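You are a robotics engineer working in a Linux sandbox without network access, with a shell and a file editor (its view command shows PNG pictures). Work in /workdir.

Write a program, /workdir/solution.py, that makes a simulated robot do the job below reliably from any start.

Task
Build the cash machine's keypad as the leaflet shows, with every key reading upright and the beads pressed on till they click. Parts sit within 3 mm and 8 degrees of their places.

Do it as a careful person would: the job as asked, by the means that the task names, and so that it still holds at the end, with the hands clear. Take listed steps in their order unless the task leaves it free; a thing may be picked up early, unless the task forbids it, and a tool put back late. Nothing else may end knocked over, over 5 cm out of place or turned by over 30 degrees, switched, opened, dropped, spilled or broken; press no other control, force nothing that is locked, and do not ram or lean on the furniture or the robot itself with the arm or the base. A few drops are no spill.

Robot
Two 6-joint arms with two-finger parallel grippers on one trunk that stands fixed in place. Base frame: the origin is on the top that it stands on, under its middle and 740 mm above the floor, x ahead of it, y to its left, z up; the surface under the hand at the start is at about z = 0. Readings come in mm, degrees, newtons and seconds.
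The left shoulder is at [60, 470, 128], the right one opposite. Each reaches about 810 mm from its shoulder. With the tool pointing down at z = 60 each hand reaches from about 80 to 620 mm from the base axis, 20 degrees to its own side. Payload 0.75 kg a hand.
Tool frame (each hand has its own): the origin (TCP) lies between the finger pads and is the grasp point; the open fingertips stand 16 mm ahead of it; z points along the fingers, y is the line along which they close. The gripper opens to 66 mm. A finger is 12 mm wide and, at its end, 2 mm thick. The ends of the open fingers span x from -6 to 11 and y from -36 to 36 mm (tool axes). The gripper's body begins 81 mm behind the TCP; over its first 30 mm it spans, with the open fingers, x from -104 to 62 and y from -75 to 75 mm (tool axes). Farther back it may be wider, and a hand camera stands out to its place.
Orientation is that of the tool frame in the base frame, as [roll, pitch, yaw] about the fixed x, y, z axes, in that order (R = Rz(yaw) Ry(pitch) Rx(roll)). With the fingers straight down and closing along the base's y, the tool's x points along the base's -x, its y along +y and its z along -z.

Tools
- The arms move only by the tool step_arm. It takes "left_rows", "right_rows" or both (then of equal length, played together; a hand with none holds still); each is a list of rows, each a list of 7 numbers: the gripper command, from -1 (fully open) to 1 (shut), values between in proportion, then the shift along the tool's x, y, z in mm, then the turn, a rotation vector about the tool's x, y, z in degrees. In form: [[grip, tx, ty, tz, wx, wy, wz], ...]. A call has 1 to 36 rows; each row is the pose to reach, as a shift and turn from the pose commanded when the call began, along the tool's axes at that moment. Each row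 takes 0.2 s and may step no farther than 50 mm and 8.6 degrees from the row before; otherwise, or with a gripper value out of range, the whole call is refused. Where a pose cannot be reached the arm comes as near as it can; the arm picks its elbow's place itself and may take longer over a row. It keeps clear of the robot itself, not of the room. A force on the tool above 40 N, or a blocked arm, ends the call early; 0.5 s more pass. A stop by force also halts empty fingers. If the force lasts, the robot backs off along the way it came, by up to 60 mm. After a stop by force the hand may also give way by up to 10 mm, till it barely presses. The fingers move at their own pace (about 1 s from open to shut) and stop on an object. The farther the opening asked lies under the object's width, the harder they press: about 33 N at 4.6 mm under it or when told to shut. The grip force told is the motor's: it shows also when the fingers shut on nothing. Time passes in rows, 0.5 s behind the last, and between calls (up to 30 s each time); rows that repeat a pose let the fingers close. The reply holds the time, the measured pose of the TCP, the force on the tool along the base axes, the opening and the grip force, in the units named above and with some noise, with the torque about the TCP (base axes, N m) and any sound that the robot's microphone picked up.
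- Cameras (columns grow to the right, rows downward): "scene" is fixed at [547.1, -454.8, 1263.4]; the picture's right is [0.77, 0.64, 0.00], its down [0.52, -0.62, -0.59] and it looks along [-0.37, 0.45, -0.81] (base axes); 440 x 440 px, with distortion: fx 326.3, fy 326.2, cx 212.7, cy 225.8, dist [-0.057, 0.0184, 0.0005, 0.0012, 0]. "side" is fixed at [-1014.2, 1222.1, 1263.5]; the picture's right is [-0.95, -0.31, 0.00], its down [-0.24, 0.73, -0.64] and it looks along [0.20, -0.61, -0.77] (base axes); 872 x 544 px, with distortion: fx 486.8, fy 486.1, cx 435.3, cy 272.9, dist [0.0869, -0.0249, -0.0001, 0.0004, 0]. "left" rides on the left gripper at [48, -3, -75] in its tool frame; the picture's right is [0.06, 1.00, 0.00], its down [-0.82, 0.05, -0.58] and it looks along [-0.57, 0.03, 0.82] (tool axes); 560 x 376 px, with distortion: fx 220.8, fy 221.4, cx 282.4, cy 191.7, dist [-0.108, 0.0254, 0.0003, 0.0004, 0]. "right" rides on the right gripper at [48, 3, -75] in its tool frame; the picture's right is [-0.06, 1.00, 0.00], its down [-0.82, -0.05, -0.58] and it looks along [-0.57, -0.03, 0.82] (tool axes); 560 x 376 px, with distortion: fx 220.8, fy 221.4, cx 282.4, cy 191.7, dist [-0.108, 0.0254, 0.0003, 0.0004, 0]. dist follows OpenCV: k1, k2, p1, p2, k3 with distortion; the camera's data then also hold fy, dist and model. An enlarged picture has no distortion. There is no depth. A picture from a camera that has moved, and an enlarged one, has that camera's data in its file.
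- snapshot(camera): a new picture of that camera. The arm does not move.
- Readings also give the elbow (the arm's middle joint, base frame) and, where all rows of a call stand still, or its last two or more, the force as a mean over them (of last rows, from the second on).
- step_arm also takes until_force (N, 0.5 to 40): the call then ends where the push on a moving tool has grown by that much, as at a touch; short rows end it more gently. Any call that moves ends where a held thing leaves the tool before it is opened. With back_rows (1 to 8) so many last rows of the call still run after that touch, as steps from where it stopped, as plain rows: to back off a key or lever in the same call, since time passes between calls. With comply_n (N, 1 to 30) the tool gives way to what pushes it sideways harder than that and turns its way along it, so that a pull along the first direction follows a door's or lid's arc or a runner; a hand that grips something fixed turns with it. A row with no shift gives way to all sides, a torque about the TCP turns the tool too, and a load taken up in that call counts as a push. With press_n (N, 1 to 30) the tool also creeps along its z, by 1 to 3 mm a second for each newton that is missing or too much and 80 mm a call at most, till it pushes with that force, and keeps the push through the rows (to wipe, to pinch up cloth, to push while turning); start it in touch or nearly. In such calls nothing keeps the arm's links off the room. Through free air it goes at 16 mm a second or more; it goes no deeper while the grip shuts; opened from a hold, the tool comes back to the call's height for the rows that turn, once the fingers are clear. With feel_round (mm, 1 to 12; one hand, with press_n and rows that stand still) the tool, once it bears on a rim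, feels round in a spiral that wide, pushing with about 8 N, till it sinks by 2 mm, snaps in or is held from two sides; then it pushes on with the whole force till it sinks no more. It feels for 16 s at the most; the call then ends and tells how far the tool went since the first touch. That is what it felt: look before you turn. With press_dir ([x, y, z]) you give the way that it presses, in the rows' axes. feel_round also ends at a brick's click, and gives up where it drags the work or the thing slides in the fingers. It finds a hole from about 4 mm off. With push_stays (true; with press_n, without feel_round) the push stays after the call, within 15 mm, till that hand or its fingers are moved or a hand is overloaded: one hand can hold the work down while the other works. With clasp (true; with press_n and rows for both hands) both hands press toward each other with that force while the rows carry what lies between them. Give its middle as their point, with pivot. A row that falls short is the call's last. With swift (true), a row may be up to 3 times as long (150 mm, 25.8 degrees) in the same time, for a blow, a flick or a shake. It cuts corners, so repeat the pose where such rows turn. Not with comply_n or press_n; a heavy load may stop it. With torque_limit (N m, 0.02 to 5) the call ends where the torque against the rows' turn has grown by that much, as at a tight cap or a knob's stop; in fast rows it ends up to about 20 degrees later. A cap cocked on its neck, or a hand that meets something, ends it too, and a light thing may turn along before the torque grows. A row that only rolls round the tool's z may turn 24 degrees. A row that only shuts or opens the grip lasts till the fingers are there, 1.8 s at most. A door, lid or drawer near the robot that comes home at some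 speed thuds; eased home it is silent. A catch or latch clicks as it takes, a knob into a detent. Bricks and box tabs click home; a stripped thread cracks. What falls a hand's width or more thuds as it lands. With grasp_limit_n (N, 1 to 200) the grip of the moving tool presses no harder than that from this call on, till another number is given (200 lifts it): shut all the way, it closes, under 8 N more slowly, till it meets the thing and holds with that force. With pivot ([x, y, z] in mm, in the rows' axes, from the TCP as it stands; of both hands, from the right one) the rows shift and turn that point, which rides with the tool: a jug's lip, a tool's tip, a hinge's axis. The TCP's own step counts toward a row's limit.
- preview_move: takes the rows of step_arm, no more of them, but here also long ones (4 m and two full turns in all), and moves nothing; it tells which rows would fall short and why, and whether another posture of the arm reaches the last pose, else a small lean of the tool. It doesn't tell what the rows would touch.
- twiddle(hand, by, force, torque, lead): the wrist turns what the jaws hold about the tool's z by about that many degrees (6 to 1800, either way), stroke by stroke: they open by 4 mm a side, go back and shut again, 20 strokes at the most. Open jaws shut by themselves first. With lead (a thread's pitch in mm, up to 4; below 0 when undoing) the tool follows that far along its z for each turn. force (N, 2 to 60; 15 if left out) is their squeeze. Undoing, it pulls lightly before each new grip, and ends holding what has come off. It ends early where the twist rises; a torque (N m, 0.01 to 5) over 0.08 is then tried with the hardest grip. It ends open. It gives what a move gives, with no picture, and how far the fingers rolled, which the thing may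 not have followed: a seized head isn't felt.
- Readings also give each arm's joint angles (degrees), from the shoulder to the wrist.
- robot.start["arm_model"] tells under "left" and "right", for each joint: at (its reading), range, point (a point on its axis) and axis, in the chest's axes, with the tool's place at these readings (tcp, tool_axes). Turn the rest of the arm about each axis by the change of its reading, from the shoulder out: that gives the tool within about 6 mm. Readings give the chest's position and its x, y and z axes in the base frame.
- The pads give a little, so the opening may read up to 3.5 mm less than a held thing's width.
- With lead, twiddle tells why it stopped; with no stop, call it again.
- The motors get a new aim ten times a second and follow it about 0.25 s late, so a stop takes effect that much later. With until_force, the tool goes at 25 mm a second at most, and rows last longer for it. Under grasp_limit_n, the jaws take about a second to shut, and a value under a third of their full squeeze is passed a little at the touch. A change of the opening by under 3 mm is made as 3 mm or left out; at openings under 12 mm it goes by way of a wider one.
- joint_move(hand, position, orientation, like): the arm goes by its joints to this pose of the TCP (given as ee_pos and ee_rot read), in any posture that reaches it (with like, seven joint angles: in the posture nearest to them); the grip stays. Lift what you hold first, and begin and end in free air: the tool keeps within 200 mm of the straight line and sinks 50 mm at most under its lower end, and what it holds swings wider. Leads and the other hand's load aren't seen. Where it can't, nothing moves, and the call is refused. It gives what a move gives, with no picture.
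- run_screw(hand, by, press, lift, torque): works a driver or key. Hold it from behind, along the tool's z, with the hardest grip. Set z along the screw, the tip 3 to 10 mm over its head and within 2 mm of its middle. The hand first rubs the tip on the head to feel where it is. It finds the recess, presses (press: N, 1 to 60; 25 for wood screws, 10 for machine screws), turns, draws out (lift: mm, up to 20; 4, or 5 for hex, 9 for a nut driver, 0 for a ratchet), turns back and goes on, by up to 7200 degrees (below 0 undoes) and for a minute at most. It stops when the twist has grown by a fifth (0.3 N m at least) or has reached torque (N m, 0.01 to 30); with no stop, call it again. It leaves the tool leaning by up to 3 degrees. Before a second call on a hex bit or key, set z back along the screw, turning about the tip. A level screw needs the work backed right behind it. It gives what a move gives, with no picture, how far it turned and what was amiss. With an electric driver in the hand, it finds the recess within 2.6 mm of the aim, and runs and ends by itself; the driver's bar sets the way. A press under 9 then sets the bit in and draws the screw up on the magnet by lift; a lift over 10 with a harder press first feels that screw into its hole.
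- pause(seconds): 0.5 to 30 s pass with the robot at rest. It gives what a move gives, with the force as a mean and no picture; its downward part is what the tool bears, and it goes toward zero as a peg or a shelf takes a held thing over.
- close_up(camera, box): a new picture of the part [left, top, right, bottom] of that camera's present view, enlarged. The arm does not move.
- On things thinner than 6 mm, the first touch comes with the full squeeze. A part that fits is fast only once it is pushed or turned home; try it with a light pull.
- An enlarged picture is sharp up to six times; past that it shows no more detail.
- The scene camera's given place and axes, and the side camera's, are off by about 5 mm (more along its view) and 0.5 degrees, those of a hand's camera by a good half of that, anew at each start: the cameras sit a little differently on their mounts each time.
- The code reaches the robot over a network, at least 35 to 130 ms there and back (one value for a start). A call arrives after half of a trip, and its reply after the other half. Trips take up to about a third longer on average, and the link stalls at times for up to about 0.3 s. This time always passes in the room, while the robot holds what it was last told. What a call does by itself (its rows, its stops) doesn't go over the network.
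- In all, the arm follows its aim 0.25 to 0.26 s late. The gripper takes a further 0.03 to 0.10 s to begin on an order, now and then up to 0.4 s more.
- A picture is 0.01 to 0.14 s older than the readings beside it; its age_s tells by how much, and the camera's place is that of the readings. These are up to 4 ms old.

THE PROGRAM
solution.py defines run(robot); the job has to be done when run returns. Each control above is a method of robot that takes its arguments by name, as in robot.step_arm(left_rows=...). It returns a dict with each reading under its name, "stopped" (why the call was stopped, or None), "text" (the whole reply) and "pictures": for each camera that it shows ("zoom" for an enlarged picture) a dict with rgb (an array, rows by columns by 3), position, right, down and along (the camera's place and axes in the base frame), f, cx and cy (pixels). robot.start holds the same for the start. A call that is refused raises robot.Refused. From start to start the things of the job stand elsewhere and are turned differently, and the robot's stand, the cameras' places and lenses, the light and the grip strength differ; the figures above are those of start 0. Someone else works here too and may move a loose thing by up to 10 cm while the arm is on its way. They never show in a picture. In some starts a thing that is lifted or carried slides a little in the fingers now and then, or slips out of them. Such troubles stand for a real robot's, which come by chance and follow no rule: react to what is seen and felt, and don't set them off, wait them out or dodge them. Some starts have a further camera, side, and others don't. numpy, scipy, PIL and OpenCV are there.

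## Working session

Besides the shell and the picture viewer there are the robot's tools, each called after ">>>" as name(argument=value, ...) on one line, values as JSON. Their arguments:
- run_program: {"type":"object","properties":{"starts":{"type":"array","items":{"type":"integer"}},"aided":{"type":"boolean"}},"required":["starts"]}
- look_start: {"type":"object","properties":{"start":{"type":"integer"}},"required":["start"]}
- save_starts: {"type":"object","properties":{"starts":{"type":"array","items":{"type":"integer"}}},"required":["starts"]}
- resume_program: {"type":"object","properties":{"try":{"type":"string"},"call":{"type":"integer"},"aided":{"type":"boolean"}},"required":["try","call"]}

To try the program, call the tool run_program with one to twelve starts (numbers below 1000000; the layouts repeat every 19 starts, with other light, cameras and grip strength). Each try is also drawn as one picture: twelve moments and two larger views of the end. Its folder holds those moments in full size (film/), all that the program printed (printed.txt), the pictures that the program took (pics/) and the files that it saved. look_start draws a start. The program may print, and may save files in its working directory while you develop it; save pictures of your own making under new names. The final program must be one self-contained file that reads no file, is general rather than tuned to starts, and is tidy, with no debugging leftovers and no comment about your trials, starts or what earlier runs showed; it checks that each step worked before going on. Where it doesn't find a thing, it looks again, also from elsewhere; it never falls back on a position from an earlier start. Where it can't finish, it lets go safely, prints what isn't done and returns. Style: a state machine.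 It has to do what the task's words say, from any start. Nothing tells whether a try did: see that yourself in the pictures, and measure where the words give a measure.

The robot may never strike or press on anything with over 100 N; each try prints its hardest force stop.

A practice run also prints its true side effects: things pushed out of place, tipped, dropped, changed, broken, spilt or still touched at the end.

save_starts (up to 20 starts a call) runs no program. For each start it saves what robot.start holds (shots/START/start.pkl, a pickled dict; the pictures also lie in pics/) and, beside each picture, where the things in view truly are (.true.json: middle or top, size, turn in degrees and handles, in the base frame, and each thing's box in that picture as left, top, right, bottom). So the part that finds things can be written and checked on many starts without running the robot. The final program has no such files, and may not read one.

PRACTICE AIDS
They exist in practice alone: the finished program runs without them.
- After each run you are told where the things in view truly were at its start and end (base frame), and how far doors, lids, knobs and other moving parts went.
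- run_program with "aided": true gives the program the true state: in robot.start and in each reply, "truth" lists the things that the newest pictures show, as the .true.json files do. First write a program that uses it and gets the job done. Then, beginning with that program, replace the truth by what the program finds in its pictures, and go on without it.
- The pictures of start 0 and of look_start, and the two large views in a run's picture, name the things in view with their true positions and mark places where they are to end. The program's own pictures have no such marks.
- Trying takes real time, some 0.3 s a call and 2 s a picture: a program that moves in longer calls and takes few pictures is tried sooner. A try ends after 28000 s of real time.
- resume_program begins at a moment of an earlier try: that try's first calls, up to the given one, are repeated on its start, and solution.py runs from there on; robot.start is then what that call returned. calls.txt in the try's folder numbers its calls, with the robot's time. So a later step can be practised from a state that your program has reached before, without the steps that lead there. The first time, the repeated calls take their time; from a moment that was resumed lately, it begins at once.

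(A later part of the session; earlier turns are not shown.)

```bash
cd /workdir; cat src/f_parts.py src/g_find.py
```

```text
# ---------------------------------------------------------------- the kit (as drawn in the leaflet)

HALF = {"key": (13, 13, 10.5), "cancel": (20, 15, 10.5), "confirm": (26, 15, 10.5), "switch": (10, 10, 6),
        "stick": (15, 9, 7.5), "bead": (8.5, 8.5, 7.5), "frame": (76, 102, 3)}
HALF = {kind: np.array(half, float) for kind, half in HALF.items()}
CORNERS = np.array(list(itertools.product((-1, 1), repeat=3)), float)
TONGUE_MIDDLE, TONGUE_HALF = np.array([-33.5, 0, 8.5]), np.array([48.5, 9, 1])
BASE_TOP = 32.0
FRAME_RACK, FRAME_THICKNESS = 20.0, 6.0
POCKET_MIDDLE, POCKET_HALF = np.array([0, -55.0, 0]), np.array([57.8, 26.9])
POCKET_DEPTH, RECESS_DEPTH = 15.0, 3.0
PEGS = np.array([(62.0, 91, 0), (-62, 91, 0), (0, -92, 0)])
PEG_HEIGHT = 17.0
PLAY = 0.6
KEY_PITCH = 38.0
KEY_SEATS = {str(n + 1): np.array([KEY_PITCH * (1 - n // 3), 66 - KEY_PITCH * (n % 3), 0]) for n in range(9)}
KEY_SEATS.update(confirm=np.array([-25.0, -56, 0]), cancel=np.array([31.0, -56, 0]))
RECESSES = {"switch": np.array([-32.0, -56, -POCKET_DEPTH]), "stick": np.array([32.0, -56, -POCKET_DEPTH])}
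ORDER = ["switch", "stick", "frame", "bead 1", "bead 2", "bead 3", *KEY_SEATS]


def kind_of(name):
    return "key" if name.isdigit() else name.split()[0]


def seat_of(name):
    """Pose of a seated part in the base's frame."""
    kind = kind_of(name)
    if kind == "bead":
        floor = PEGS[int(name[-1]) - 1] + Z * FRAME_THICKNESS
    elif name in RECESSES:
        floor = RECESSES[name] - Z * RECESS_DEPTH
    else:
        floor = KEY_SEATS.get(name, 0 * Z)
    return pose(floor + Z * HALF[kind][2])


def ring(radius, height, count=12):
    return circle(Z * height, radius, LINE, count).points


def rounded(half, radius, height):
    """A level rectangle with rounded corners."""
    return np.array([(*(corner[:2] * (half[:2] - radius + radius * np.array([math.cos(t), math.sin(t)]))), height)
                     for corner in CORNERS[::2] for t in np.radians([0, 45, 90])])


def block(half, radius, chamfer, rise):
    """A block with rounded corners whose lower edges are taken off."""
    return np.concatenate([rounded(half, radius, half[2]), rounded(half, radius, rise - half[2]),
                           rounded(half - chamfer, max(radius - chamfer, 0.1), -half[2])])


SOLIDS = {kind: [block(HALF[kind], 3.0, 0.8, 2.5)] for kind in ("key", "cancel", "confirm")}
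SOLIDS["frame"] = [block(HALF["frame"], 3.0, 0.0, 1.0)]
SOLIDS["switch"] = [block(HALF["switch"], 0.8, 0.7, 0.8), np.r_[ring(6, 6), ring(6, 9)]]
SOLIDS["stick"] = [CORNERS * HALF["stick"], TONGUE_MIDDLE + np.concatenate(
    [rounded(TONGUE_HALF, radius, height)[part] for radius, part in ((8.9, np.s_[:6]), (0.1, np.s_[6:])) for height in (-1, 1)])]
SOLIDS["bead"] = [np.concatenate([ring(r, sign * z, 20) for r, z in ((8.5, 4.8), (6.1, 7.5)) for sign in (-1, 1)])]
BASE_SOLID = CORNERS * (76, 102, 12) - Z * 12


@dataclass(eq=False)
class Part:
    """A piece of the kit. Its pose is that of the middle of its block, with z up and x ahead when it is seated."""
    kind: str
    pose: np.ndarray
    name: str = None
    seated: bool = False

    @property
    def place(self):
        return self.pose[:3, 3]

    def solids(self, frame=None):
        return [apply(self.pose if frame is None else frame, solid) for solid in SOLIDS[self.kind]]


def base_edges(view=None, frame=None):
    return rectangle(0 * Z, (76, 102), FALL, 10, 3) + rectangle(POCKET_MIDDLE, POCKET_HALF, RISE, 3)


def frame_edges(view=None, frame=None):
    edges = rectangle(3 * Z, HALF["frame"][:2], FALL, 10, 3)
    for name, seat in KEY_SEATS.items():
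        edges += rectangle(seat + 3 * Z, HALF[kind_of(name)][:2] + PLAY, RISE, 4, 3)
    return edges

# ---------------------------------------------------------------- finding parts in pictures

PEN_INSET = {"key": 1.75, "cancel": 1.4, "confirm": 1.4}
PLATE_HALF, PLATE_TOP = 9.1, 6.5
BORE = 3.2
SIDE_STEPS = [np.r_[0, 0, 0, 4 * way] for way in (X, -X, Y, -Y)]
PATCH = 11.5 - np.stack(np.meshgrid(np.arange(24), np.arange(24), indexing="ij"), -1)
PATCH_CELL = {"key": (0.8, 0.8), "cancel": (0.5, 1.0), "confirm": (0.5, 1.0)}
# The writing on the keys, as 24 rows of 24 bits.
GLYPHS = {
    "1": "0000000000400000e00001e00007e0000ee0001cc00038c00070c00000c00000c00001c0"
         "000180000180000180000180000300000300000300000300000200000000000000000000",
    "2": "000f80001fe00018f00000300000380000380000300000700000700001e00003c0000f80"
         "001e0000780000f00001c00003f80001ffc0001fe0000000000000000000000000000000",
    "3": "000000000e00003fe0003ff00000700000700000700000700000f00007e0000fc00003c0"
         "0000e000006000006000806001c0e000e0c000f380007f80003e00000000000000000000",
    "4": "00c00000c00001c00001c00001c00001c00001c70001870001870001830001c30001ff00"
         "00ff00007f00000300000300000300000300000300000300000000000000000000000000",
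    "5": "00000000ffc000ffc001c3c001c00001c00001c00000f80000fe00000f800003800001c0"
         "0000c00000c00001c00001c001c18001ff8000ff00003e00000000000000000000000000",
    "6": "000180000300000600000e00000c00001800003800003000007000007f0000ff8000e180"
         "00c0c000c0c000c1c000e180007f80007f00001c00000000000000000000019f8001f000",
    "7": "000000000000007000007c00000f00000380000180000180001f00000fe0000360000300"
         "000300000600000600000600000600000600000600000400000000000000000000000000",
    "8": "003e0000ff8000c18000c0c000c0c000e180007380003f00001e00007e0000e70000c380"
         "01818001818001018001818001c38000ff00003c00000000000000000000000000000000",
    "9": "000000003f00007f8000e18000c18000c18000c18000c300006300007f00003f00000300"
         "00030000030000018000038000038000018000038000010000000000000001ff8001f900",
    "cancel": "00000000000000000000000000000000000438000478000440000440000443b9b443bbf4"
              "42aa5442aa7442aa6442aa447baabe73abb2208100000000000000000000000000000000",
    "confirm": "00000000000000000000000000000000000000040030060070020040000042ef5647effe"
               "45e3aa45022a45062a45062a77062a220208000000000000000000000000000000000000",
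}


def outline(view, frame, solids, spacing=1.5):
    """Edges of the silhouette that a body of convex solids shows to a view."""
    hulls, rims = [], []
    for solid in solids:
        uv = view.project(apply(frame, solid)).astype(np.float32)
        order = cv2.convexHull(uv, returnPoints=False).ravel()
        corners = solid[np.r_[order, order[0]]]
        sides = np.diff(corners, axis=0)
        marks = np.r_[0, np.cumsum(np.linalg.norm(sides, axis=1))]
        ticks = np.arange(spacing / 2, marks[-1], spacing)
        side = np.searchsorted(marks, ticks) - 1
        points = corners[side] + unit(sides[side]) * (ticks - marks[side])[:, None]
        hulls.append(uv[order])
        rims.append(Edges(points, unit(points - solid.mean(0)), unit(sides[side]), np.full(len(ticks), STEP)))
    if len(solids) == 1:
        return rims[0]
    outer = [[cv2.pointPolygonTest(hull, point, True) < -0.3 for point in view.project(apply(frame, rim.points)).tolist()]
             for rim, hull in zip(rims, hulls[::-1])]
    return rims[0][np.array(outer[0])] + rims[1][np.array(outer[1])]


def part_edges(kind, sunk=0.0):
    """The function that gives the edges which a view shows of a kind of part, whose foot may be sunk in a hole."""
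    half = HALF[kind]
    if kind == "switch":
        marks = circle(9 * Z, 6, STEP) + rectangle(PLATE_TOP * Z, (PLATE_HALF,) * 2, FALL, 1, 1.5)
    elif kind == "stick":
        marks = rectangle(TONGUE_MIDDLE + Z, TONGUE_HALF[:2], STEP, 8, 3)
    elif kind in PEN_INSET:
        marks = rectangle(half[2] * Z, half[:2] - PEN_INSET[kind], LINE, 2.5, 1.5)

    def visible(view, frame):
        sight = unit(apply(inverse(frame), view.eye))
        edges = outline(view, frame, SOLIDS[kind])
        edges = edges[edges.points[:, 2] > sunk - half[2] - 0.01]
        if kind == "bead":
            return edges + circle(math.copysign(half[2], sight[2]) * Z, BORE, RISE)
        return edges + marks if sight[2] > 0.3 else edges

    return frame_edges if kind == "frame" else visible


def quadrangles(view, point, radius):
    """Corners of the smooth four-sided patches that a view shows near a point."""
    scale, middle = view.scale(point), view.project(point)
    sigma = max(1.0, 0.2 * scale)
    smooth = blur(view.log, sigma)
    slope = np.hypot(cv2.Sobel(smooth, -1, 1, 0), cv2.Sobel(smooth, -1, 0, 1)).max(-1) * sigma / 3.2
    found = []
    for threshold in (0.05, 0.09, 0.16, 0.28):
        count, labels, stats, centres = cv2.connectedComponentsWithStats((slope < threshold).astype(np.uint8), connectivity=4)
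        for label in range(1, count):
            if not 60 < stats[label, 4] / scale ** 2 < 2200 or norm(centres[label] - middle) > radius * scale:
                continue
            rim = cv2.findContours((labels == label).astype(np.uint8), cv2.RETR_EXTERNAL, cv2.CHAIN_APPROX_NONE)[0][0]
            corners = four_corners(rim)
            if corners is not None and all(np.abs(corners.mean(0) - other.mean(0)).max() > scale or abs(
                    cv2.contourArea(corners) / cv2.contourArea(other) - 1) > 0.12 for other in found):
                found.append(corners)
    return found


def four_corners(contour):
    """Corners of a contour that is a quadrangle with rounded corners, counterclockwise in the picture."""
    hull = cv2.convexHull(contour, clockwise=True)[:, 0].astype(np.float32)
    area = cv2.contourArea(hull)
    if len(hull) < 4 or cv2.contourArea(contour) < 0.6 * area:
        return None
    first, second = np.unravel_index(np.linalg.norm(hull[:, None] - hull, axis=-1).argmax(), (len(hull),) * 2)
    aside = (hull - hull[first]) @ ((hull[second] - hull[first])[::-1] * (1, -1))
    tips = sorted({first, second, aside.argmax(), aside.argmin()})
    if len(tips) < 4:
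        return None
    lines = []
    for start, end in zip(tips, tips[1:] + [tips[0] + len(hull)]):
        chain = hull[np.arange(start, end + 1) % len(hull)]
        marks = np.r_[0, np.cumsum(np.linalg.norm(np.diff(chain, axis=0), axis=1))]
        ends = [[np.interp(share * marks[-1], marks, values) for values in chain.T] + [1] for share in (0.22, 0.78)]
        lines.append(np.cross(*ends))
    corners = np.cross(lines, np.roll(lines, 1, 0))
    if np.abs(corners[:, 2]).min() < 1e-6:
        return None
    corners = (corners[:, :2] / corners[:, 2:]).astype(np.float32)
    return corners if cv2.isContourConvex(corners) and 0.97 < cv2.contourArea(corners) / area < 1.13 else None


def face_poses(view, corners, half):
    """Poses of a level rectangle, seen from above, that has these corners in a view."""
    rays = np.ascontiguousarray(view.rays(corners)[:, :2])
    model = np.array([(1, 1, 0), (-1, 1, 0), (-1, -1, 0), (1, -1, 0)], float) * (*half, 0)
    for start in range(1 if half[0] == half[1] else 2):
        _, turns, places, errors = cv2.solvePnPGeneric(model, np.roll(rays, start, 0), np.eye(3), None, flags=cv2.SOLVEPNP_IPPE)
        for vector, place, error in zip(turns, places, errors.ravel()):
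            if error * place[2, 0] < min(0.6, 0.12 + 2.5 * errors.min() * place[2, 0]):
                yield view.camera @ pose(place.ravel(), cv2.Rodrigues(vector)[0])


def face_patch(view, frame, kind):
    """The middle of a key's face, straightened, as the share of light that ink takes away."""
    points = apply(frame, np.dstack([PATCH * PATCH_CELL[kind], np.full(PATCH.shape[:2], HALF[kind][2])]))
    patch = lookup(blur(view.grey, max(0.5, 0.25 * view.scale(frame[:3, 3]))), view.project(points))
    return cv2.morphologyEx(patch, cv2.MORPH_BLACKHAT, disc(3))


def glyph(name):
    bits = np.unpackbits(np.frombuffer(bytes.fromhex(GLYPHS[name]), np.uint8))
    return bits.reshape(PATCH.shape[:2]).astype(np.float32)


def read_face(view, frame, kind):
    """How well the writing on a face matches a key's, that key's name, and its pose with the writing upright."""
    patch = cv2.copyMakeBorder(blur(face_patch(view, frame, kind), 0.6), 1, 1, 1, 1, cv2.BORDER_CONSTANT)
    readings = [(float(cv2.matchTemplate(np.rot90(patch, -quarters).copy(), blur(glyph(name), 0.7), cv2.TM_CCOEFF_NORMED).max()),
                 name, quarters)
                for name in GLYPHS if kind_of(name) == kind for quarters in range(0, 4, 1 if kind == "key" else 2)]
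    score, name, quarters = max(readings)
    return score, name, frame @ flat(0, 0, 0, 90 * quarters)


def keys_in(view, point, radius):
    """The keys near a point whose faces a view shows, the clearest first."""
    found = []
    for corners in quadrangles(view, point, radius):
        for kind, inset in PEN_INSET.items():
            for face in face_poses(view, corners, HALF[kind][:2] - inset - 0.7):
                frame = face @ pose(-Z * HALF[kind][2])
                if abs(frame[2, 3] - point[2]) < 25:
                    fit = fit_edges([view], frame, part_edges(kind), (8, 8, 8, 5, 5, 5), (1.2, 0.8, 0.5))
                    score, name, frame = read_face(view, fit.pose, kind)
                    if fit.support > 0.55 and score > (0.75 if kind == "key" else 0.6):
                        found.append((score + fit.support, Part(kind, frame, name)))
    keys = []
    for _, key in sorted(found, key=lambda entry: -entry[0]):
        if all(norm(key.place - other.place) > 18 for other in keys):
            keys.append(key)
    return keys


def resting_axes(kind):
    """Attitudes in which a part may lie on the bench."""
    def spun(axes, period, step=15):
        return [turn(Z * yaw) @ axes for yaw in range(0, period, step)]

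    if kind == "bead":
        return [np.eye(3)] + spun(turn(X * 90), 180, 30)
    if kind == "switch":
        leaning = [turn(way * 24) @ axes for way in (X, -X, Y, -Y) for axes in spun(np.eye(3), 90)]
        return spun(np.eye(3), 90) + spun(turn(X * 90), 360) + leaning
    if kind == "stick":
        return [axes for tilt in (0 * X, 15 * Y, -13 * Y, 90 * X, -90 * X) for axes in spun(turn(tilt), 360, 8)]
    lying = spun(turn(X * 90), 180, 12)
    return lying + (spun(np.eye(3), 90) if kind == "key" else spun(turn(Y * 90), 180, 12) + spun(np.eye(3), 180))


WARM, RED, BLACK, PLAIN = range(4)


def painted(kind, frame, eye):
    """Convex pieces of a part with their colours, those at the back first."""
    sight = apply(inverse(frame), eye)
    if kind == "switch":
        body, button = (SOLIDS[kind][0], BLACK), (SOLIDS[kind][1], RED)
        plate = CORNERS * (PLATE_HALF, PLATE_HALF, 0) + PLATE_TOP * Z, PLAIN
        return [body, plate, button] if sight[2] > 6 else [button, body]
    return [(solid, RED if kind == "bead" else WARM) for solid in SOLIDS[kind]]


def paints(view, point):
    """Masks of card, red and dark in a view, as they show near a point."""
    colours = view.colours
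    card = morph(colours.warm & ~colours.red | colours.lime, cv2.MORPH_CLOSE, 1.2 * view.scale(point))
    around = view.cover(point + CORNERS * (40, 40, 0)) & ~view.hidden
    usual = np.percentile(colours.light[around], 65) if around.any() else 0
    dark = (colours.light < usual * np.where(colours.mat, 0.38, 0.68)) & ~card & ~colours.red
    return np.dstack([card, colours.red, dark]).astype(np.float32)


def colour_match(view, kind, frame):
    """The share of a part's silhouette that has the colours it should have."""
    masks, labels = paints(view, frame[:3, 3]), np.full(view.shape, PLAIN)
    for solid, colour in painted(kind, frame, view.eye):
        labels[view.cover(apply(frame, solid))] = colour
    shares = [masks[shown, colour].mean() for colour in (WARM, RED, BLACK)
              if (shown := (labels == colour) & ~view.hidden).sum() > 20]
    return float(max(shares, default=0.0))


def shape_guesses(kind, views, point, reach, grounds):
    """Resting poses near a point, with how well their silhouettes match the views' colours; the best first."""
    cell, half = (1.5, 48) if kind == "stick" else (1.0, 26 + int(HALF[kind][0]))
    cells = int(reach / cell)
    ticks = np.arange(-half - cells, half + cells + 1) * cell
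    level = point + np.dstack([*np.meshgrid(ticks, ticks, indexing="ij"), np.zeros((len(ticks),) * 2)])
    maps = [np.where(view.free(uv)[..., None], lookup(paints(view, point), uv), np.float32(0.3))
            for view in views for uv in [view.project(level)]]
    middle = np.concatenate(SOLIDS[kind]).mean(0)
    guesses = []
    for axes, ground in itertools.product(resting_axes(kind), grounds):
        lowest = (np.concatenate(SOLIDS[kind]) @ axes[2]).min()
        frame = pose((*(point - axes @ middle)[:2], ground - lowest), axes)
        score = np.zeros((2 * cells + 1,) * 2)
        for view, masks in zip(views, maps):
            labels = np.full((2 * half + 1,) * 2, 255, np.uint8)
            for solid, colour in painted(kind, frame, view.eye):
                rays = apply(frame, solid) - view.eye
                spots = (view.eye + rays * (point[2] - view.eye[2]) / rays[:, 2:] - point)[:, 1::-1] / cell + half
                cv2.fillConvexPoly(labels, cv2.convexHull(np.round(8 * spots).astype(np.int32)), colour, shift=3)
            band = morph(labels < 255, cv2.MORPH_DILATE, 3) & (labels == 255) | (labels == PLAIN)
            shown = [colour for colour in (WARM, RED, BLACK) if (labels == colour).any()]
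            for colour in shown:
                pattern = (labels == colour) / (labels == colour).sum() - band / band.sum()
                score += cv2.matchTemplate(masks[..., colour], pattern.astype(np.float32), cv2.TM_CCORR) / len(shown)
        best = np.unravel_index(np.argmax(score), score.shape)
        guesses.append((float(score.max()) / len(views), shifted(frame, (*(np.array(best) - cells) * cell, 0))))
    return sorted(guesses, key=lambda guess: -guess[0])


def fit_shape(kind, views, point, reach, grounds):
    """The best fit of a kind of part to the views near a point, and how convincing it is, from 0 to 1."""
    options = []
    for score, frame in shape_guesses(kind, views, point, reach, grounds)[:12]:
        if score > 0.4:
            fit = fit_edges(views, frame, part_edges(kind), (6, 6, 8, 3, 3, 1.5), (2.5, 1.5, 1.0, 0.6))
            options.append((score * fit.support, fit))
    return max(options, key=lambda option: option[0], default=(0.0, None))


def refit(views, kind, frame, prior, starts=SIDE_STEPS, sunk=0.0):
    """Fit of a part that should be close to a pose, tried from several starts, or None if the views do not show it."""
    best = None
    for start in (np.zeros(6), *starts):
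        fit = fit_edges(views, nudged(frame, start), part_edges(kind, sunk), prior, (3, 2, 1.2, 0.8, 0.5), frame)
        if best is None or fit.support > best.support + 0.03:
            best = fit
        if best.support > 0.85:
            break
    log('   refit', kind, best.support, best.seen, colour_match(views[-1], kind, best.pose), step_to(best.pose, frame))  #dbg
    show(views[-1], kind, best.pose)  #dbg
    return best if best.support > 0.55 and best.seen > 0.3 else None


def at_rest(views, kind, frame, levels):
    """A fitted pose, made exactly level and set on its ground if it nearly is so."""
    if kind == "bead":
        side = unit(np.cross(Z, frame[:3, 2]) + 1e-6 * Y)
        frame = pose(frame[:3, 3], np.c_[np.cross(side, frame[:3, 2]), side, frame[:3, 2]])
    up = frame[:3, np.abs(frame[2, :3]).argmax()]
    up = up * np.sign(up[2])
    if angle(up, Z) > (12 if kind == "bead" else 6):
        return frame
    level = pose(frame[:3, 3], turn(unit(np.cross(up, Z)) * angle(up, Z)) @ frame[:3, :3])
    lowest = apply(level, np.concatenate(SOLIDS[kind]))[:, 2].min()
    drop = min((ground - lowest for ground in levels), key=abs)
    if abs(drop) > 3:
        return frame
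    sight = frame[:3, 3] - views[-1].eye
    level = shifted(level, sight * drop / sight[2])
    return fit_edges(views, level, part_edges(kind), (0.02, 0.02, 3, 2, 2, 0.02), (1.0, 0.6)).pose
```

```bash
cd /workdir; cat src/k_grasp.py src/l_scout.py
```

```text
# ---------------------------------------------------------------- planning grasps

STEEPEST_PUT = 40


@dataclass(eq=False)
class Grasp:
    """The tool's pose in a part's frame, the width between the fingers, and the lean from the part's axis."""
    tool: np.ndarray
    width: float
    lean: float
    cost: float


@dataclass(eq=False)
class Stance:
    """A way for an arm to take or leave a part that has the pose frame; gap is the fingers' room on each side."""
    arm: Arm
    grasp: Grasp
    frame: np.ndarray
    gap: float
    cost: float

    @property
    def tool(self):
        return self.frame @ self.grasp.tool

    @property
    def opening(self):
        return min(self.grasp.width + 2 * self.gap, FULL_OPENING)


@dataclass
class Move:
    """One carry of a part: to its seat, or to a free spot from which it can go on."""
    pick: Stance
    put: Stance
    cost: float
    final: bool


def grasps_at(tip, axis, width, leans, cost, backs=(0, 2.5), down=-Z):
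    """Grasps with the fingertips at a point of a part, closing along an axis, leaning about it from the way down."""
    grasps = []
    for closing, lean, back in itertools.product((axis, -axis), sorted({*leans, *np.negative(leans)}), backs):
        along = turn(closing * lean) @ down
        tool = pose(tip - (TIP + back) * along, np.c_[np.cross(closing, along), closing, along])
        grasps.append(Grasp(tool, width, math.copysign(round(angle(along, -Z)), lean), cost + 2 * back))
    return grasps


@functools.cache
def grasps_of(kind):
    """Ways to hold a kind of part: by its sides or, where it lies, by its top and bottom."""
    half, leans = HALF[kind], (0, 10, 20, 30, 40, 50, 60, 90, 130)
    if kind == "frame":
        webs = 2 * (KEY_PITCH - HALF["key"][0] - PLAY)
        return [grasp for seat, axis, cost in (("5", X, 4), ("5", Y, 4), ("6", X, 0))
                for grasp in grasps_at((0, KEY_SEATS[seat][1], -1.5), axis, webs, (0, 8, 16), cost, (0, 1))]
    if kind == "stick":
        grasps = grasps_at(-Z, Y, 18, leans[:5], 0)
        grasps += [grasp for y in (-3, 3) for grasp in grasps_at((0, y, -4.5), X, 30, (62,), 10, (0,)) if y * grasp.tool[1, 2] < 0]
    elif kind == "bead":
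        grasps = [grasp for yaw in range(0, 180, 30) for grasp in grasps_at(-2.5 * Z, turn(Z * yaw) @ X, 17, leans[:8], 0)]
    else:
        grasps = [grasp for axis in (X, Y) for grasp in grasps_at(0.5 * Z, axis, 2 * half @ axis, leans, 0.3 * (half @ axis - half[1]))]
    heights = np.concatenate(SOLIDS[kind])[:, 2]
    for down in (Y, -Y) if kind == "stick" else (X, -X, Y, -Y):
        grasps += grasps_at(Z * (heights.max() + heights.min()) / 2, Z, np.ptp(heights), (0, 15, 30), 15, (0,), down)
    return grasps


def symmetries(kind):
    """Turns of a part after which it looks and fits the same."""
    yaws = range(0, 360, {"bead": 30, "switch": 90}.get(kind, 360))
    return [pose(axes=turn(X * flip) @ turn(Z * yaw)) for flip in ((0, 180) if kind == "bead" else (0,)) for yaw in yaws]


def strain(arm, tools):
    """How awkward tool poses are for an arm; endless where they are out of the question."""
    spare, guard = room(arm.side, *joints_for(arm.side, tools)), foot_room(arm.side, tools)
    lean = np.degrees(np.arccos(np.clip(-tools[..., 2, 2], -1, 1)))
    cost = 0.2 * lean + 0.004 * lean ** 2 + (10 - spare).clip(0) + 0.2 * (30 - guard).clip(0)
    return np.where((spare > -4) & (guard > -25) & (lean < 52), cost, np.inf)


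class Planner:
    """Finds the moves that bring a part to its seat, given what stands on the bench and which stances have failed."""

    def __init__(self, arms, bench, part, failed=(), caution=1.0):
        self.arms, self.bench, self.part, self.failed = arms, bench, part, failed
        self.terrain = bench.terrain(part, caution)
        self.checked = {}

    def stance(self, arm, grasp, frame):
        """The stance with the most room for the fingers, or None if the hand does not fit or reach there."""
        tool = frame @ grasp.tool
        key = (arm.side, grasp.width, *np.round(tool[:3], 2).ravel())
        if key not in self.checked:
            self.checked[key] = self._finger_room(arm, tool, grasp.width)
        if self.checked[key] is None:
            return None
        gap, cost = self.checked[key]
        cost += 25 * sum(other.arm is arm and norm(step_to(other.tool, tool)) < 14 for other in self.failed)
        return Stance(arm, grasp, frame, gap, cost + float(strain(arm, tool)))

    def _finger_room(self, arm, tool, width):
        way = [tool @ pose(-Z * back) for back in (0, 6, 13, 22, STANDOFF)]
        body = np.concatenate([apply(frame, hand_points(width + 10)[1]) for frame in way[::4]])
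        tight = next((cost for spread, cost in ((14, 0), (7, 8)) if self.terrain.clearance(body, spread) > spread / 2), None)
        if tight is None:
            return None
        for gap, spread, cost in ((7, 5, 0), (5, 3, 2), (4, 2, 5), (3, 1, 10)):
            tips = np.concatenate([apply(frame, hand_points(min(width + 2 * gap, FULL_OPENING))[0]) for frame in way]
                                  + [apply(tool, hand_points(width)[0])])
            clearance = self.terrain.clearance(tips, spread)
            if clearance > 0.9:
                spare = min(arm.room(frame) for frame in (tool, way[-1], shifted(tool, STANDOFF * Z)))
                if spare > 1.5 and arm.clears_foot(way[::-1]):
                    return gap, tight + cost + 2 * max(3 - clearance, 0) + max(6 - spare, 0)
                return None
        return None

    def stances(self, frames, steepest=180):
        """All stances at a part in one of these poses."""
        grasps = [grasp for grasp in grasps_of(self.part.kind) if abs(grasp.lean) <= steepest]
        tools = np.array([grasp.tool for grasp in grasps])
        found = [self.stance(arm, grasps[index], frame) for arm in self.arms for frame in frames
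                 for index in np.flatnonzero(strain(arm, frame @ tools) < np.inf)]
        return [stance for stance in found if stance]

    def move(self, seat):
        """The best next move of the part toward a seat (None: only stand it upright), or None."""
        picks = self.stances([self.part.pose @ symmetry for symmetry in symmetries(self.part.kind)])
        puts = [] if seat is None else self.stances([shifted(seat, Z)], steepest=30)
        for put in puts:
            put.cost += 0.02 * put.grasp.lean ** 2 + 2 * put.grasp.cost
        by_grasp = {(put.arm, put.grasp): put for put in puts}
        moves = [Move(pick, put, pick.cost + put.cost, True) for pick in picks
                 if (put := by_grasp.get((pick.arm, pick.grasp)))]
        best = min(moves, key=lambda move: move.cost, default=None)
        if not picks or self.part.kind == "frame" or (best and best.cost < 35 + min(put.cost for put in puts)):
            return best
        anyhow = [Stance(arm, grasp, None, 0, grasp.cost) for arm in self.arms for grasp in grasps_of(self.part.kind)]
        onward = puts or [stance for stance in anyhow if stance.grasp.lean == 0]
        upright = [pick for pick in picks if abs(pick.grasp.lean) <= 62]
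        staged = self._staged(upright, onward, [np.eye(3)])
        if best or staged:
            return min(filter(None, (best, staged)), key=lambda move: move.cost)
        lying = [turn(way * 90) for way in (X, -X, Y, -Y)][:2 if self.part.kind == "stick" else 4]
        return self._staged(picks, [stance for stance in anyhow if 50 <= abs(stance.grasp.lean) <= 62], lying)

    def _free_spots(self, attitudes):
        """Poses on open mat in which the part could be left."""
        (near, right), (far, left) = self.bench.mat
        spots = [(x, y, 0) for x in np.arange(near + 20, far - 19, 20.0) for y in np.arange(right + 20, left - 19, 20.0)]
        spots = np.array(spots)[self.terrain.heights(np.array(spots), 24) <= MAT_TOP]
        points, frames = load_points(self.part.kind), []
        for attitude, yaw in itertools.product(attitudes, range(0, 360, 30 if len(attitudes) == 1 else 90)):
            axes = turn(Z * yaw) @ attitude
            turned = points @ axes.T
            free = self.terrain.heights(spots[:, None] + turned, 8).max(1) <= MAT_TOP
            frames += [pose(spot + Z * (MAT_TOP - turned[:, 2].min()), axes) for spot in spots[free]]
        return np.array(frames).reshape(-1, 4, 4)

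    def _tipped(self, grasp, attitude):
        """Change of a part's pose in which it is put down tipped, to fall level, where the hand would lean too far."""
        excess = abs(grasp.lean) - STEEPEST_PUT
        if excess <= 0 or attitude[2, 2] < 1:
            return np.eye(4)
        axes = turn(grasp.tool[:3, 1] * -math.copysign(excess, grasp.lean))
        points = SOLIDS[self.part.kind][0]
        return pose(Z * (points[:, 2].min() - (points @ axes[2]).min()), axes)

    def _staged(self, picks, onward, attitudes):
        """The best move to a free spot at which one of the onward stances can take the part up."""
        frames = self._free_spots(attitudes)
        picks, onward = cheapest(picks, 40), cheapest(onward, 40)
        if not (picks and onward and len(frames)):
            return None
        tips = [self._tipped(pick.grasp, attitudes[0]) for pick in picks]
        first = np.array([pick.cost + pick.grasp.cost + strain(pick.arm, frames @ (tip @ pick.grasp.tool))
                          for pick, tip in zip(picks, tips)])
        second = np.array([stance.cost + strain(stance.arm, frames @ stance.grasp.tool) for stance in onward])
        extra = 25 + 0.02 * np.linalg.norm(frames[:, :3, 3] - self.part.place, axis=1)
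        extra += 8 * (self.terrain.heights(frames[:, :3, 3], 40) > MAT_TOP)
        total, best = first.min(0) + second.min(0) + extra, None
        for index in np.argsort(total)[:400]:
            if total[index] == np.inf or (best and total[index] > best.cost - 3):
                break
            frame = frames[index]
            puts = [(picks[k].cost + picks[k].grasp.cost + put.cost, picks[k], put) for k in np.argsort(first[:, index])[:3]
                    if first[k, index] < np.inf and (put := self.stance(picks[k].arm, picks[k].grasp, frame @ tips[k]))]
            takes = [onward[k].cost + take.cost for k in np.argsort(second[:, index])[:3]
                     if puts and second[k, index] < np.inf and (take := self.stance(onward[k].arm, onward[k].grasp, frame))]
            if takes:
                cost, pick, put = min(puts, key=lambda option: option[0])
                if best is None or cost + min(takes) + extra[index] < best.cost:
                    best = Move(pick, put, cost + min(takes) + extra[index], False)
        return best


def cheapest(stances, count):
    """So many of the cheapest stances that differ in arm or grasp, taken in turn from each arm and lean."""
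    groups = {}
    for stance in sorted(stances, key=lambda stance: stance.cost + stance.grasp.cost):
        groups.setdefault((stance.arm, stance.grasp.lean), {}).setdefault(stance.grasp, stance)
    turns = itertools.zip_longest(*(group.values() for group in groups.values()))
    return [stance for row in turns for stance in row if stance][:count]


@functools.cache
def load_points(kind):
    """Points all over a part."""
    return np.concatenate([box_points(solid.min(0), solid.max(0), 12) for solid in SOLIDS[kind]])

# ---------------------------------------------------------------- learning what lies where

KIT = {"key": 9, "cancel": 1, "confirm": 1, "switch": 1, "stick": 1, "bead": 3, "frame": 1}
CONVINCING = 0.42


class Scout:
    """Keeps the bench's list of parts true to what the cameras show."""

    def __init__(self, hands, bench):
        self.hands, self.bench = hands, bench
        self.rounds = 0

    def missing(self):
        return [kind for kind, count in KIT.items() if sum(part.kind == kind for part in self.bench.parts) < count]

    def survey(self):
        """Charts the bench anew; returns whether the mat and the base are known."""
        views = self.hands.survey((0, 45, -45)[self.rounds % 3])
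        self.rounds += 1
        self.bench.map_plates([view for view in views if view.registered] or views)
        if self.bench.base is None:
            return False
        self.bench.map_loose_things(views)
        return True

    def inspect_leads(self):
        """Looks closely at each unexplained patch until no part is missing."""
        visited = []
        while set(self.missing()) - {"frame"}:
            leads = [spot for spot, _ in self.bench.leads() if all(norm(spot - other) > 22 for other in visited)]
            if not leads:
                return
            busy = self.hands.busy
            here = busy.tool[:2, 3] if busy else np.zeros(2)
            spot = min(leads, key=lambda spot: norm(spot - here) + 300 * bool(busy and busy.sign * spot[1] < -20))
            visited.append(spot)
            self.identify(np.r_[spot, self.bench.ground(spot) + 10], True)

    def inspect_keypad(self):
        """Looks all over the base for parts that have fallen on it."""
        for x, y in ((35, -60), (-35, -60), (-35, 0), (35, 0), (35, 60), (-35, 60)):
            if set(self.missing()) - {"frame"}:
                self.identify(apply(self.bench.base, (x, y, 12)))

    def relocate(self, part, place):
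        """Forgets where a part was, and looks for it near a place."""
        self.bench.parts = [other for other in self.bench.parts if other is not part]
        if part.kind != "frame":
            self.identify(np.r_[place[:2], self.bench.levels(place)[0] + 10])

    def add(self, part):
        """Enters a part that was seen, in place of what was known of it; returns False for a seated one."""
        for other in self.bench.parts:
            if other.seated and (other.kind == part.kind and norm(other.place - part.place) < 8 or other.name == part.name):
                return False
        self.bench.parts = [other for other in self.bench.parts if other.seated or not (
            part.name and other.name == part.name or other.kind == part.kind and norm(other.place - part.place) < 14)]
        self.bench.parts.append(part)
        self.bench.explain(part)
        log('  found', part.kind, part.name, part.place, 'yaw', yaw_of(part.pose), 'tilt', angle(part.pose[:3, 2], Z))  #dbg
        return True

    def identify(self, point, charted=False):
        """Looks at a spot from up to three sides and enters the part that lies there; returns whether there is one."""
        log(' identify', point)  #dbg
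        wides, closes, toward, levels = [], [], None, self.bench.levels(point)
        for _ in range(3):
            try:
                wide, close = self.hands.look_at(point, 45, toward)
            except Trouble:
                return False
            wides.append(wide)
            closes.append(close)
            keys = keys_in(close, point, 38)
            for key in keys:
                key.pose = at_rest([close], key.kind, key.pose, levels)
            if any([self.add(key) and norm((key.place - point)[:2]) < HALF[key.kind][0] + 8 for key in keys]):
                return True
            show(close)  #dbg
            if charted and all(norm(spot - point[:2]) > 18 for spot, _ in self.bench.leads()):
                return False
            if len(closes) > 1 and (part := self._by_shape(wides, closes, point, levels)):
                self.add(part)
                return True
            toward = unit(turn(Z * 120 * len(closes)) @ unit((closes[0].eye - point) * (1, 1, 0)) + 1.2 * Z)
        return False

    def _by_shape(self, wides, closes, point, levels):
        options = []
        for kind, pair in itertools.product(set(self.missing()) - {"frame"}, itertools.combinations(range(len(closes)), 2)):
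            views = [(wides if kind == "stick" else closes)[index] for index in pair]
            merit, fit = fit_shape(kind, views, point, 45 if kind == "stick" else 20, levels)
            if merit > CONVINCING and all(norm(fit.pose[:3, 3] - part.place) > 15 for part in self.bench.parts):
                options.append((merit, kind, fit.pose, views))
        log('   shapes', [(kind, round(merit, 2)) for merit, kind, _, _ in options])  #dbg
        if not options:
            return None
        _, kind, frame, views = max(options, key=lambda option: option[0])
        show(views[-1], kind, frame)  #dbg
        part = Part(kind, at_rest(views, kind, frame, levels), None if kind in ("key", "bead") else kind)
        if kind in PEN_INSET:
            self._find_face(part, closes)
        return part

    def _find_face(self, part, views):
        """Turns the pose of a key whose face was not read so that its face is at the right end."""
        ends = [part.pose, part.pose @ pose(axes=turn(X * 180))]

        def facing(view, end):
            return float(unit(view.eye - part.place) @ end[:3, 2])

        for end in ends:
            if abs(end[2, 2]) < 0.7 and max(facing(view, end) for view in views) < 0.55:
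                with contextlib.suppress(Trouble):
                    views = views + [self.hands.look_at(part.place, 35, unit(end[:3, 2] + 0.9 * Z))[1]]
            for view in views:
                if facing(view, end) > 0.35 and (fit := refit([view], part.kind, end, (3, 3, 4, 2, 2, 2))):
                    score, name, frame = read_face(view, fit.pose, part.kind)
                    log('   face', name, score, facing(view, end))  #dbg
                    if score > 0.62:
                        part.pose, part.name = pose(part.place, frame[:3, :3]), name
                        return
        part.pose = min(ends, key=lambda end: max(facing(view, end) for view in views))
```

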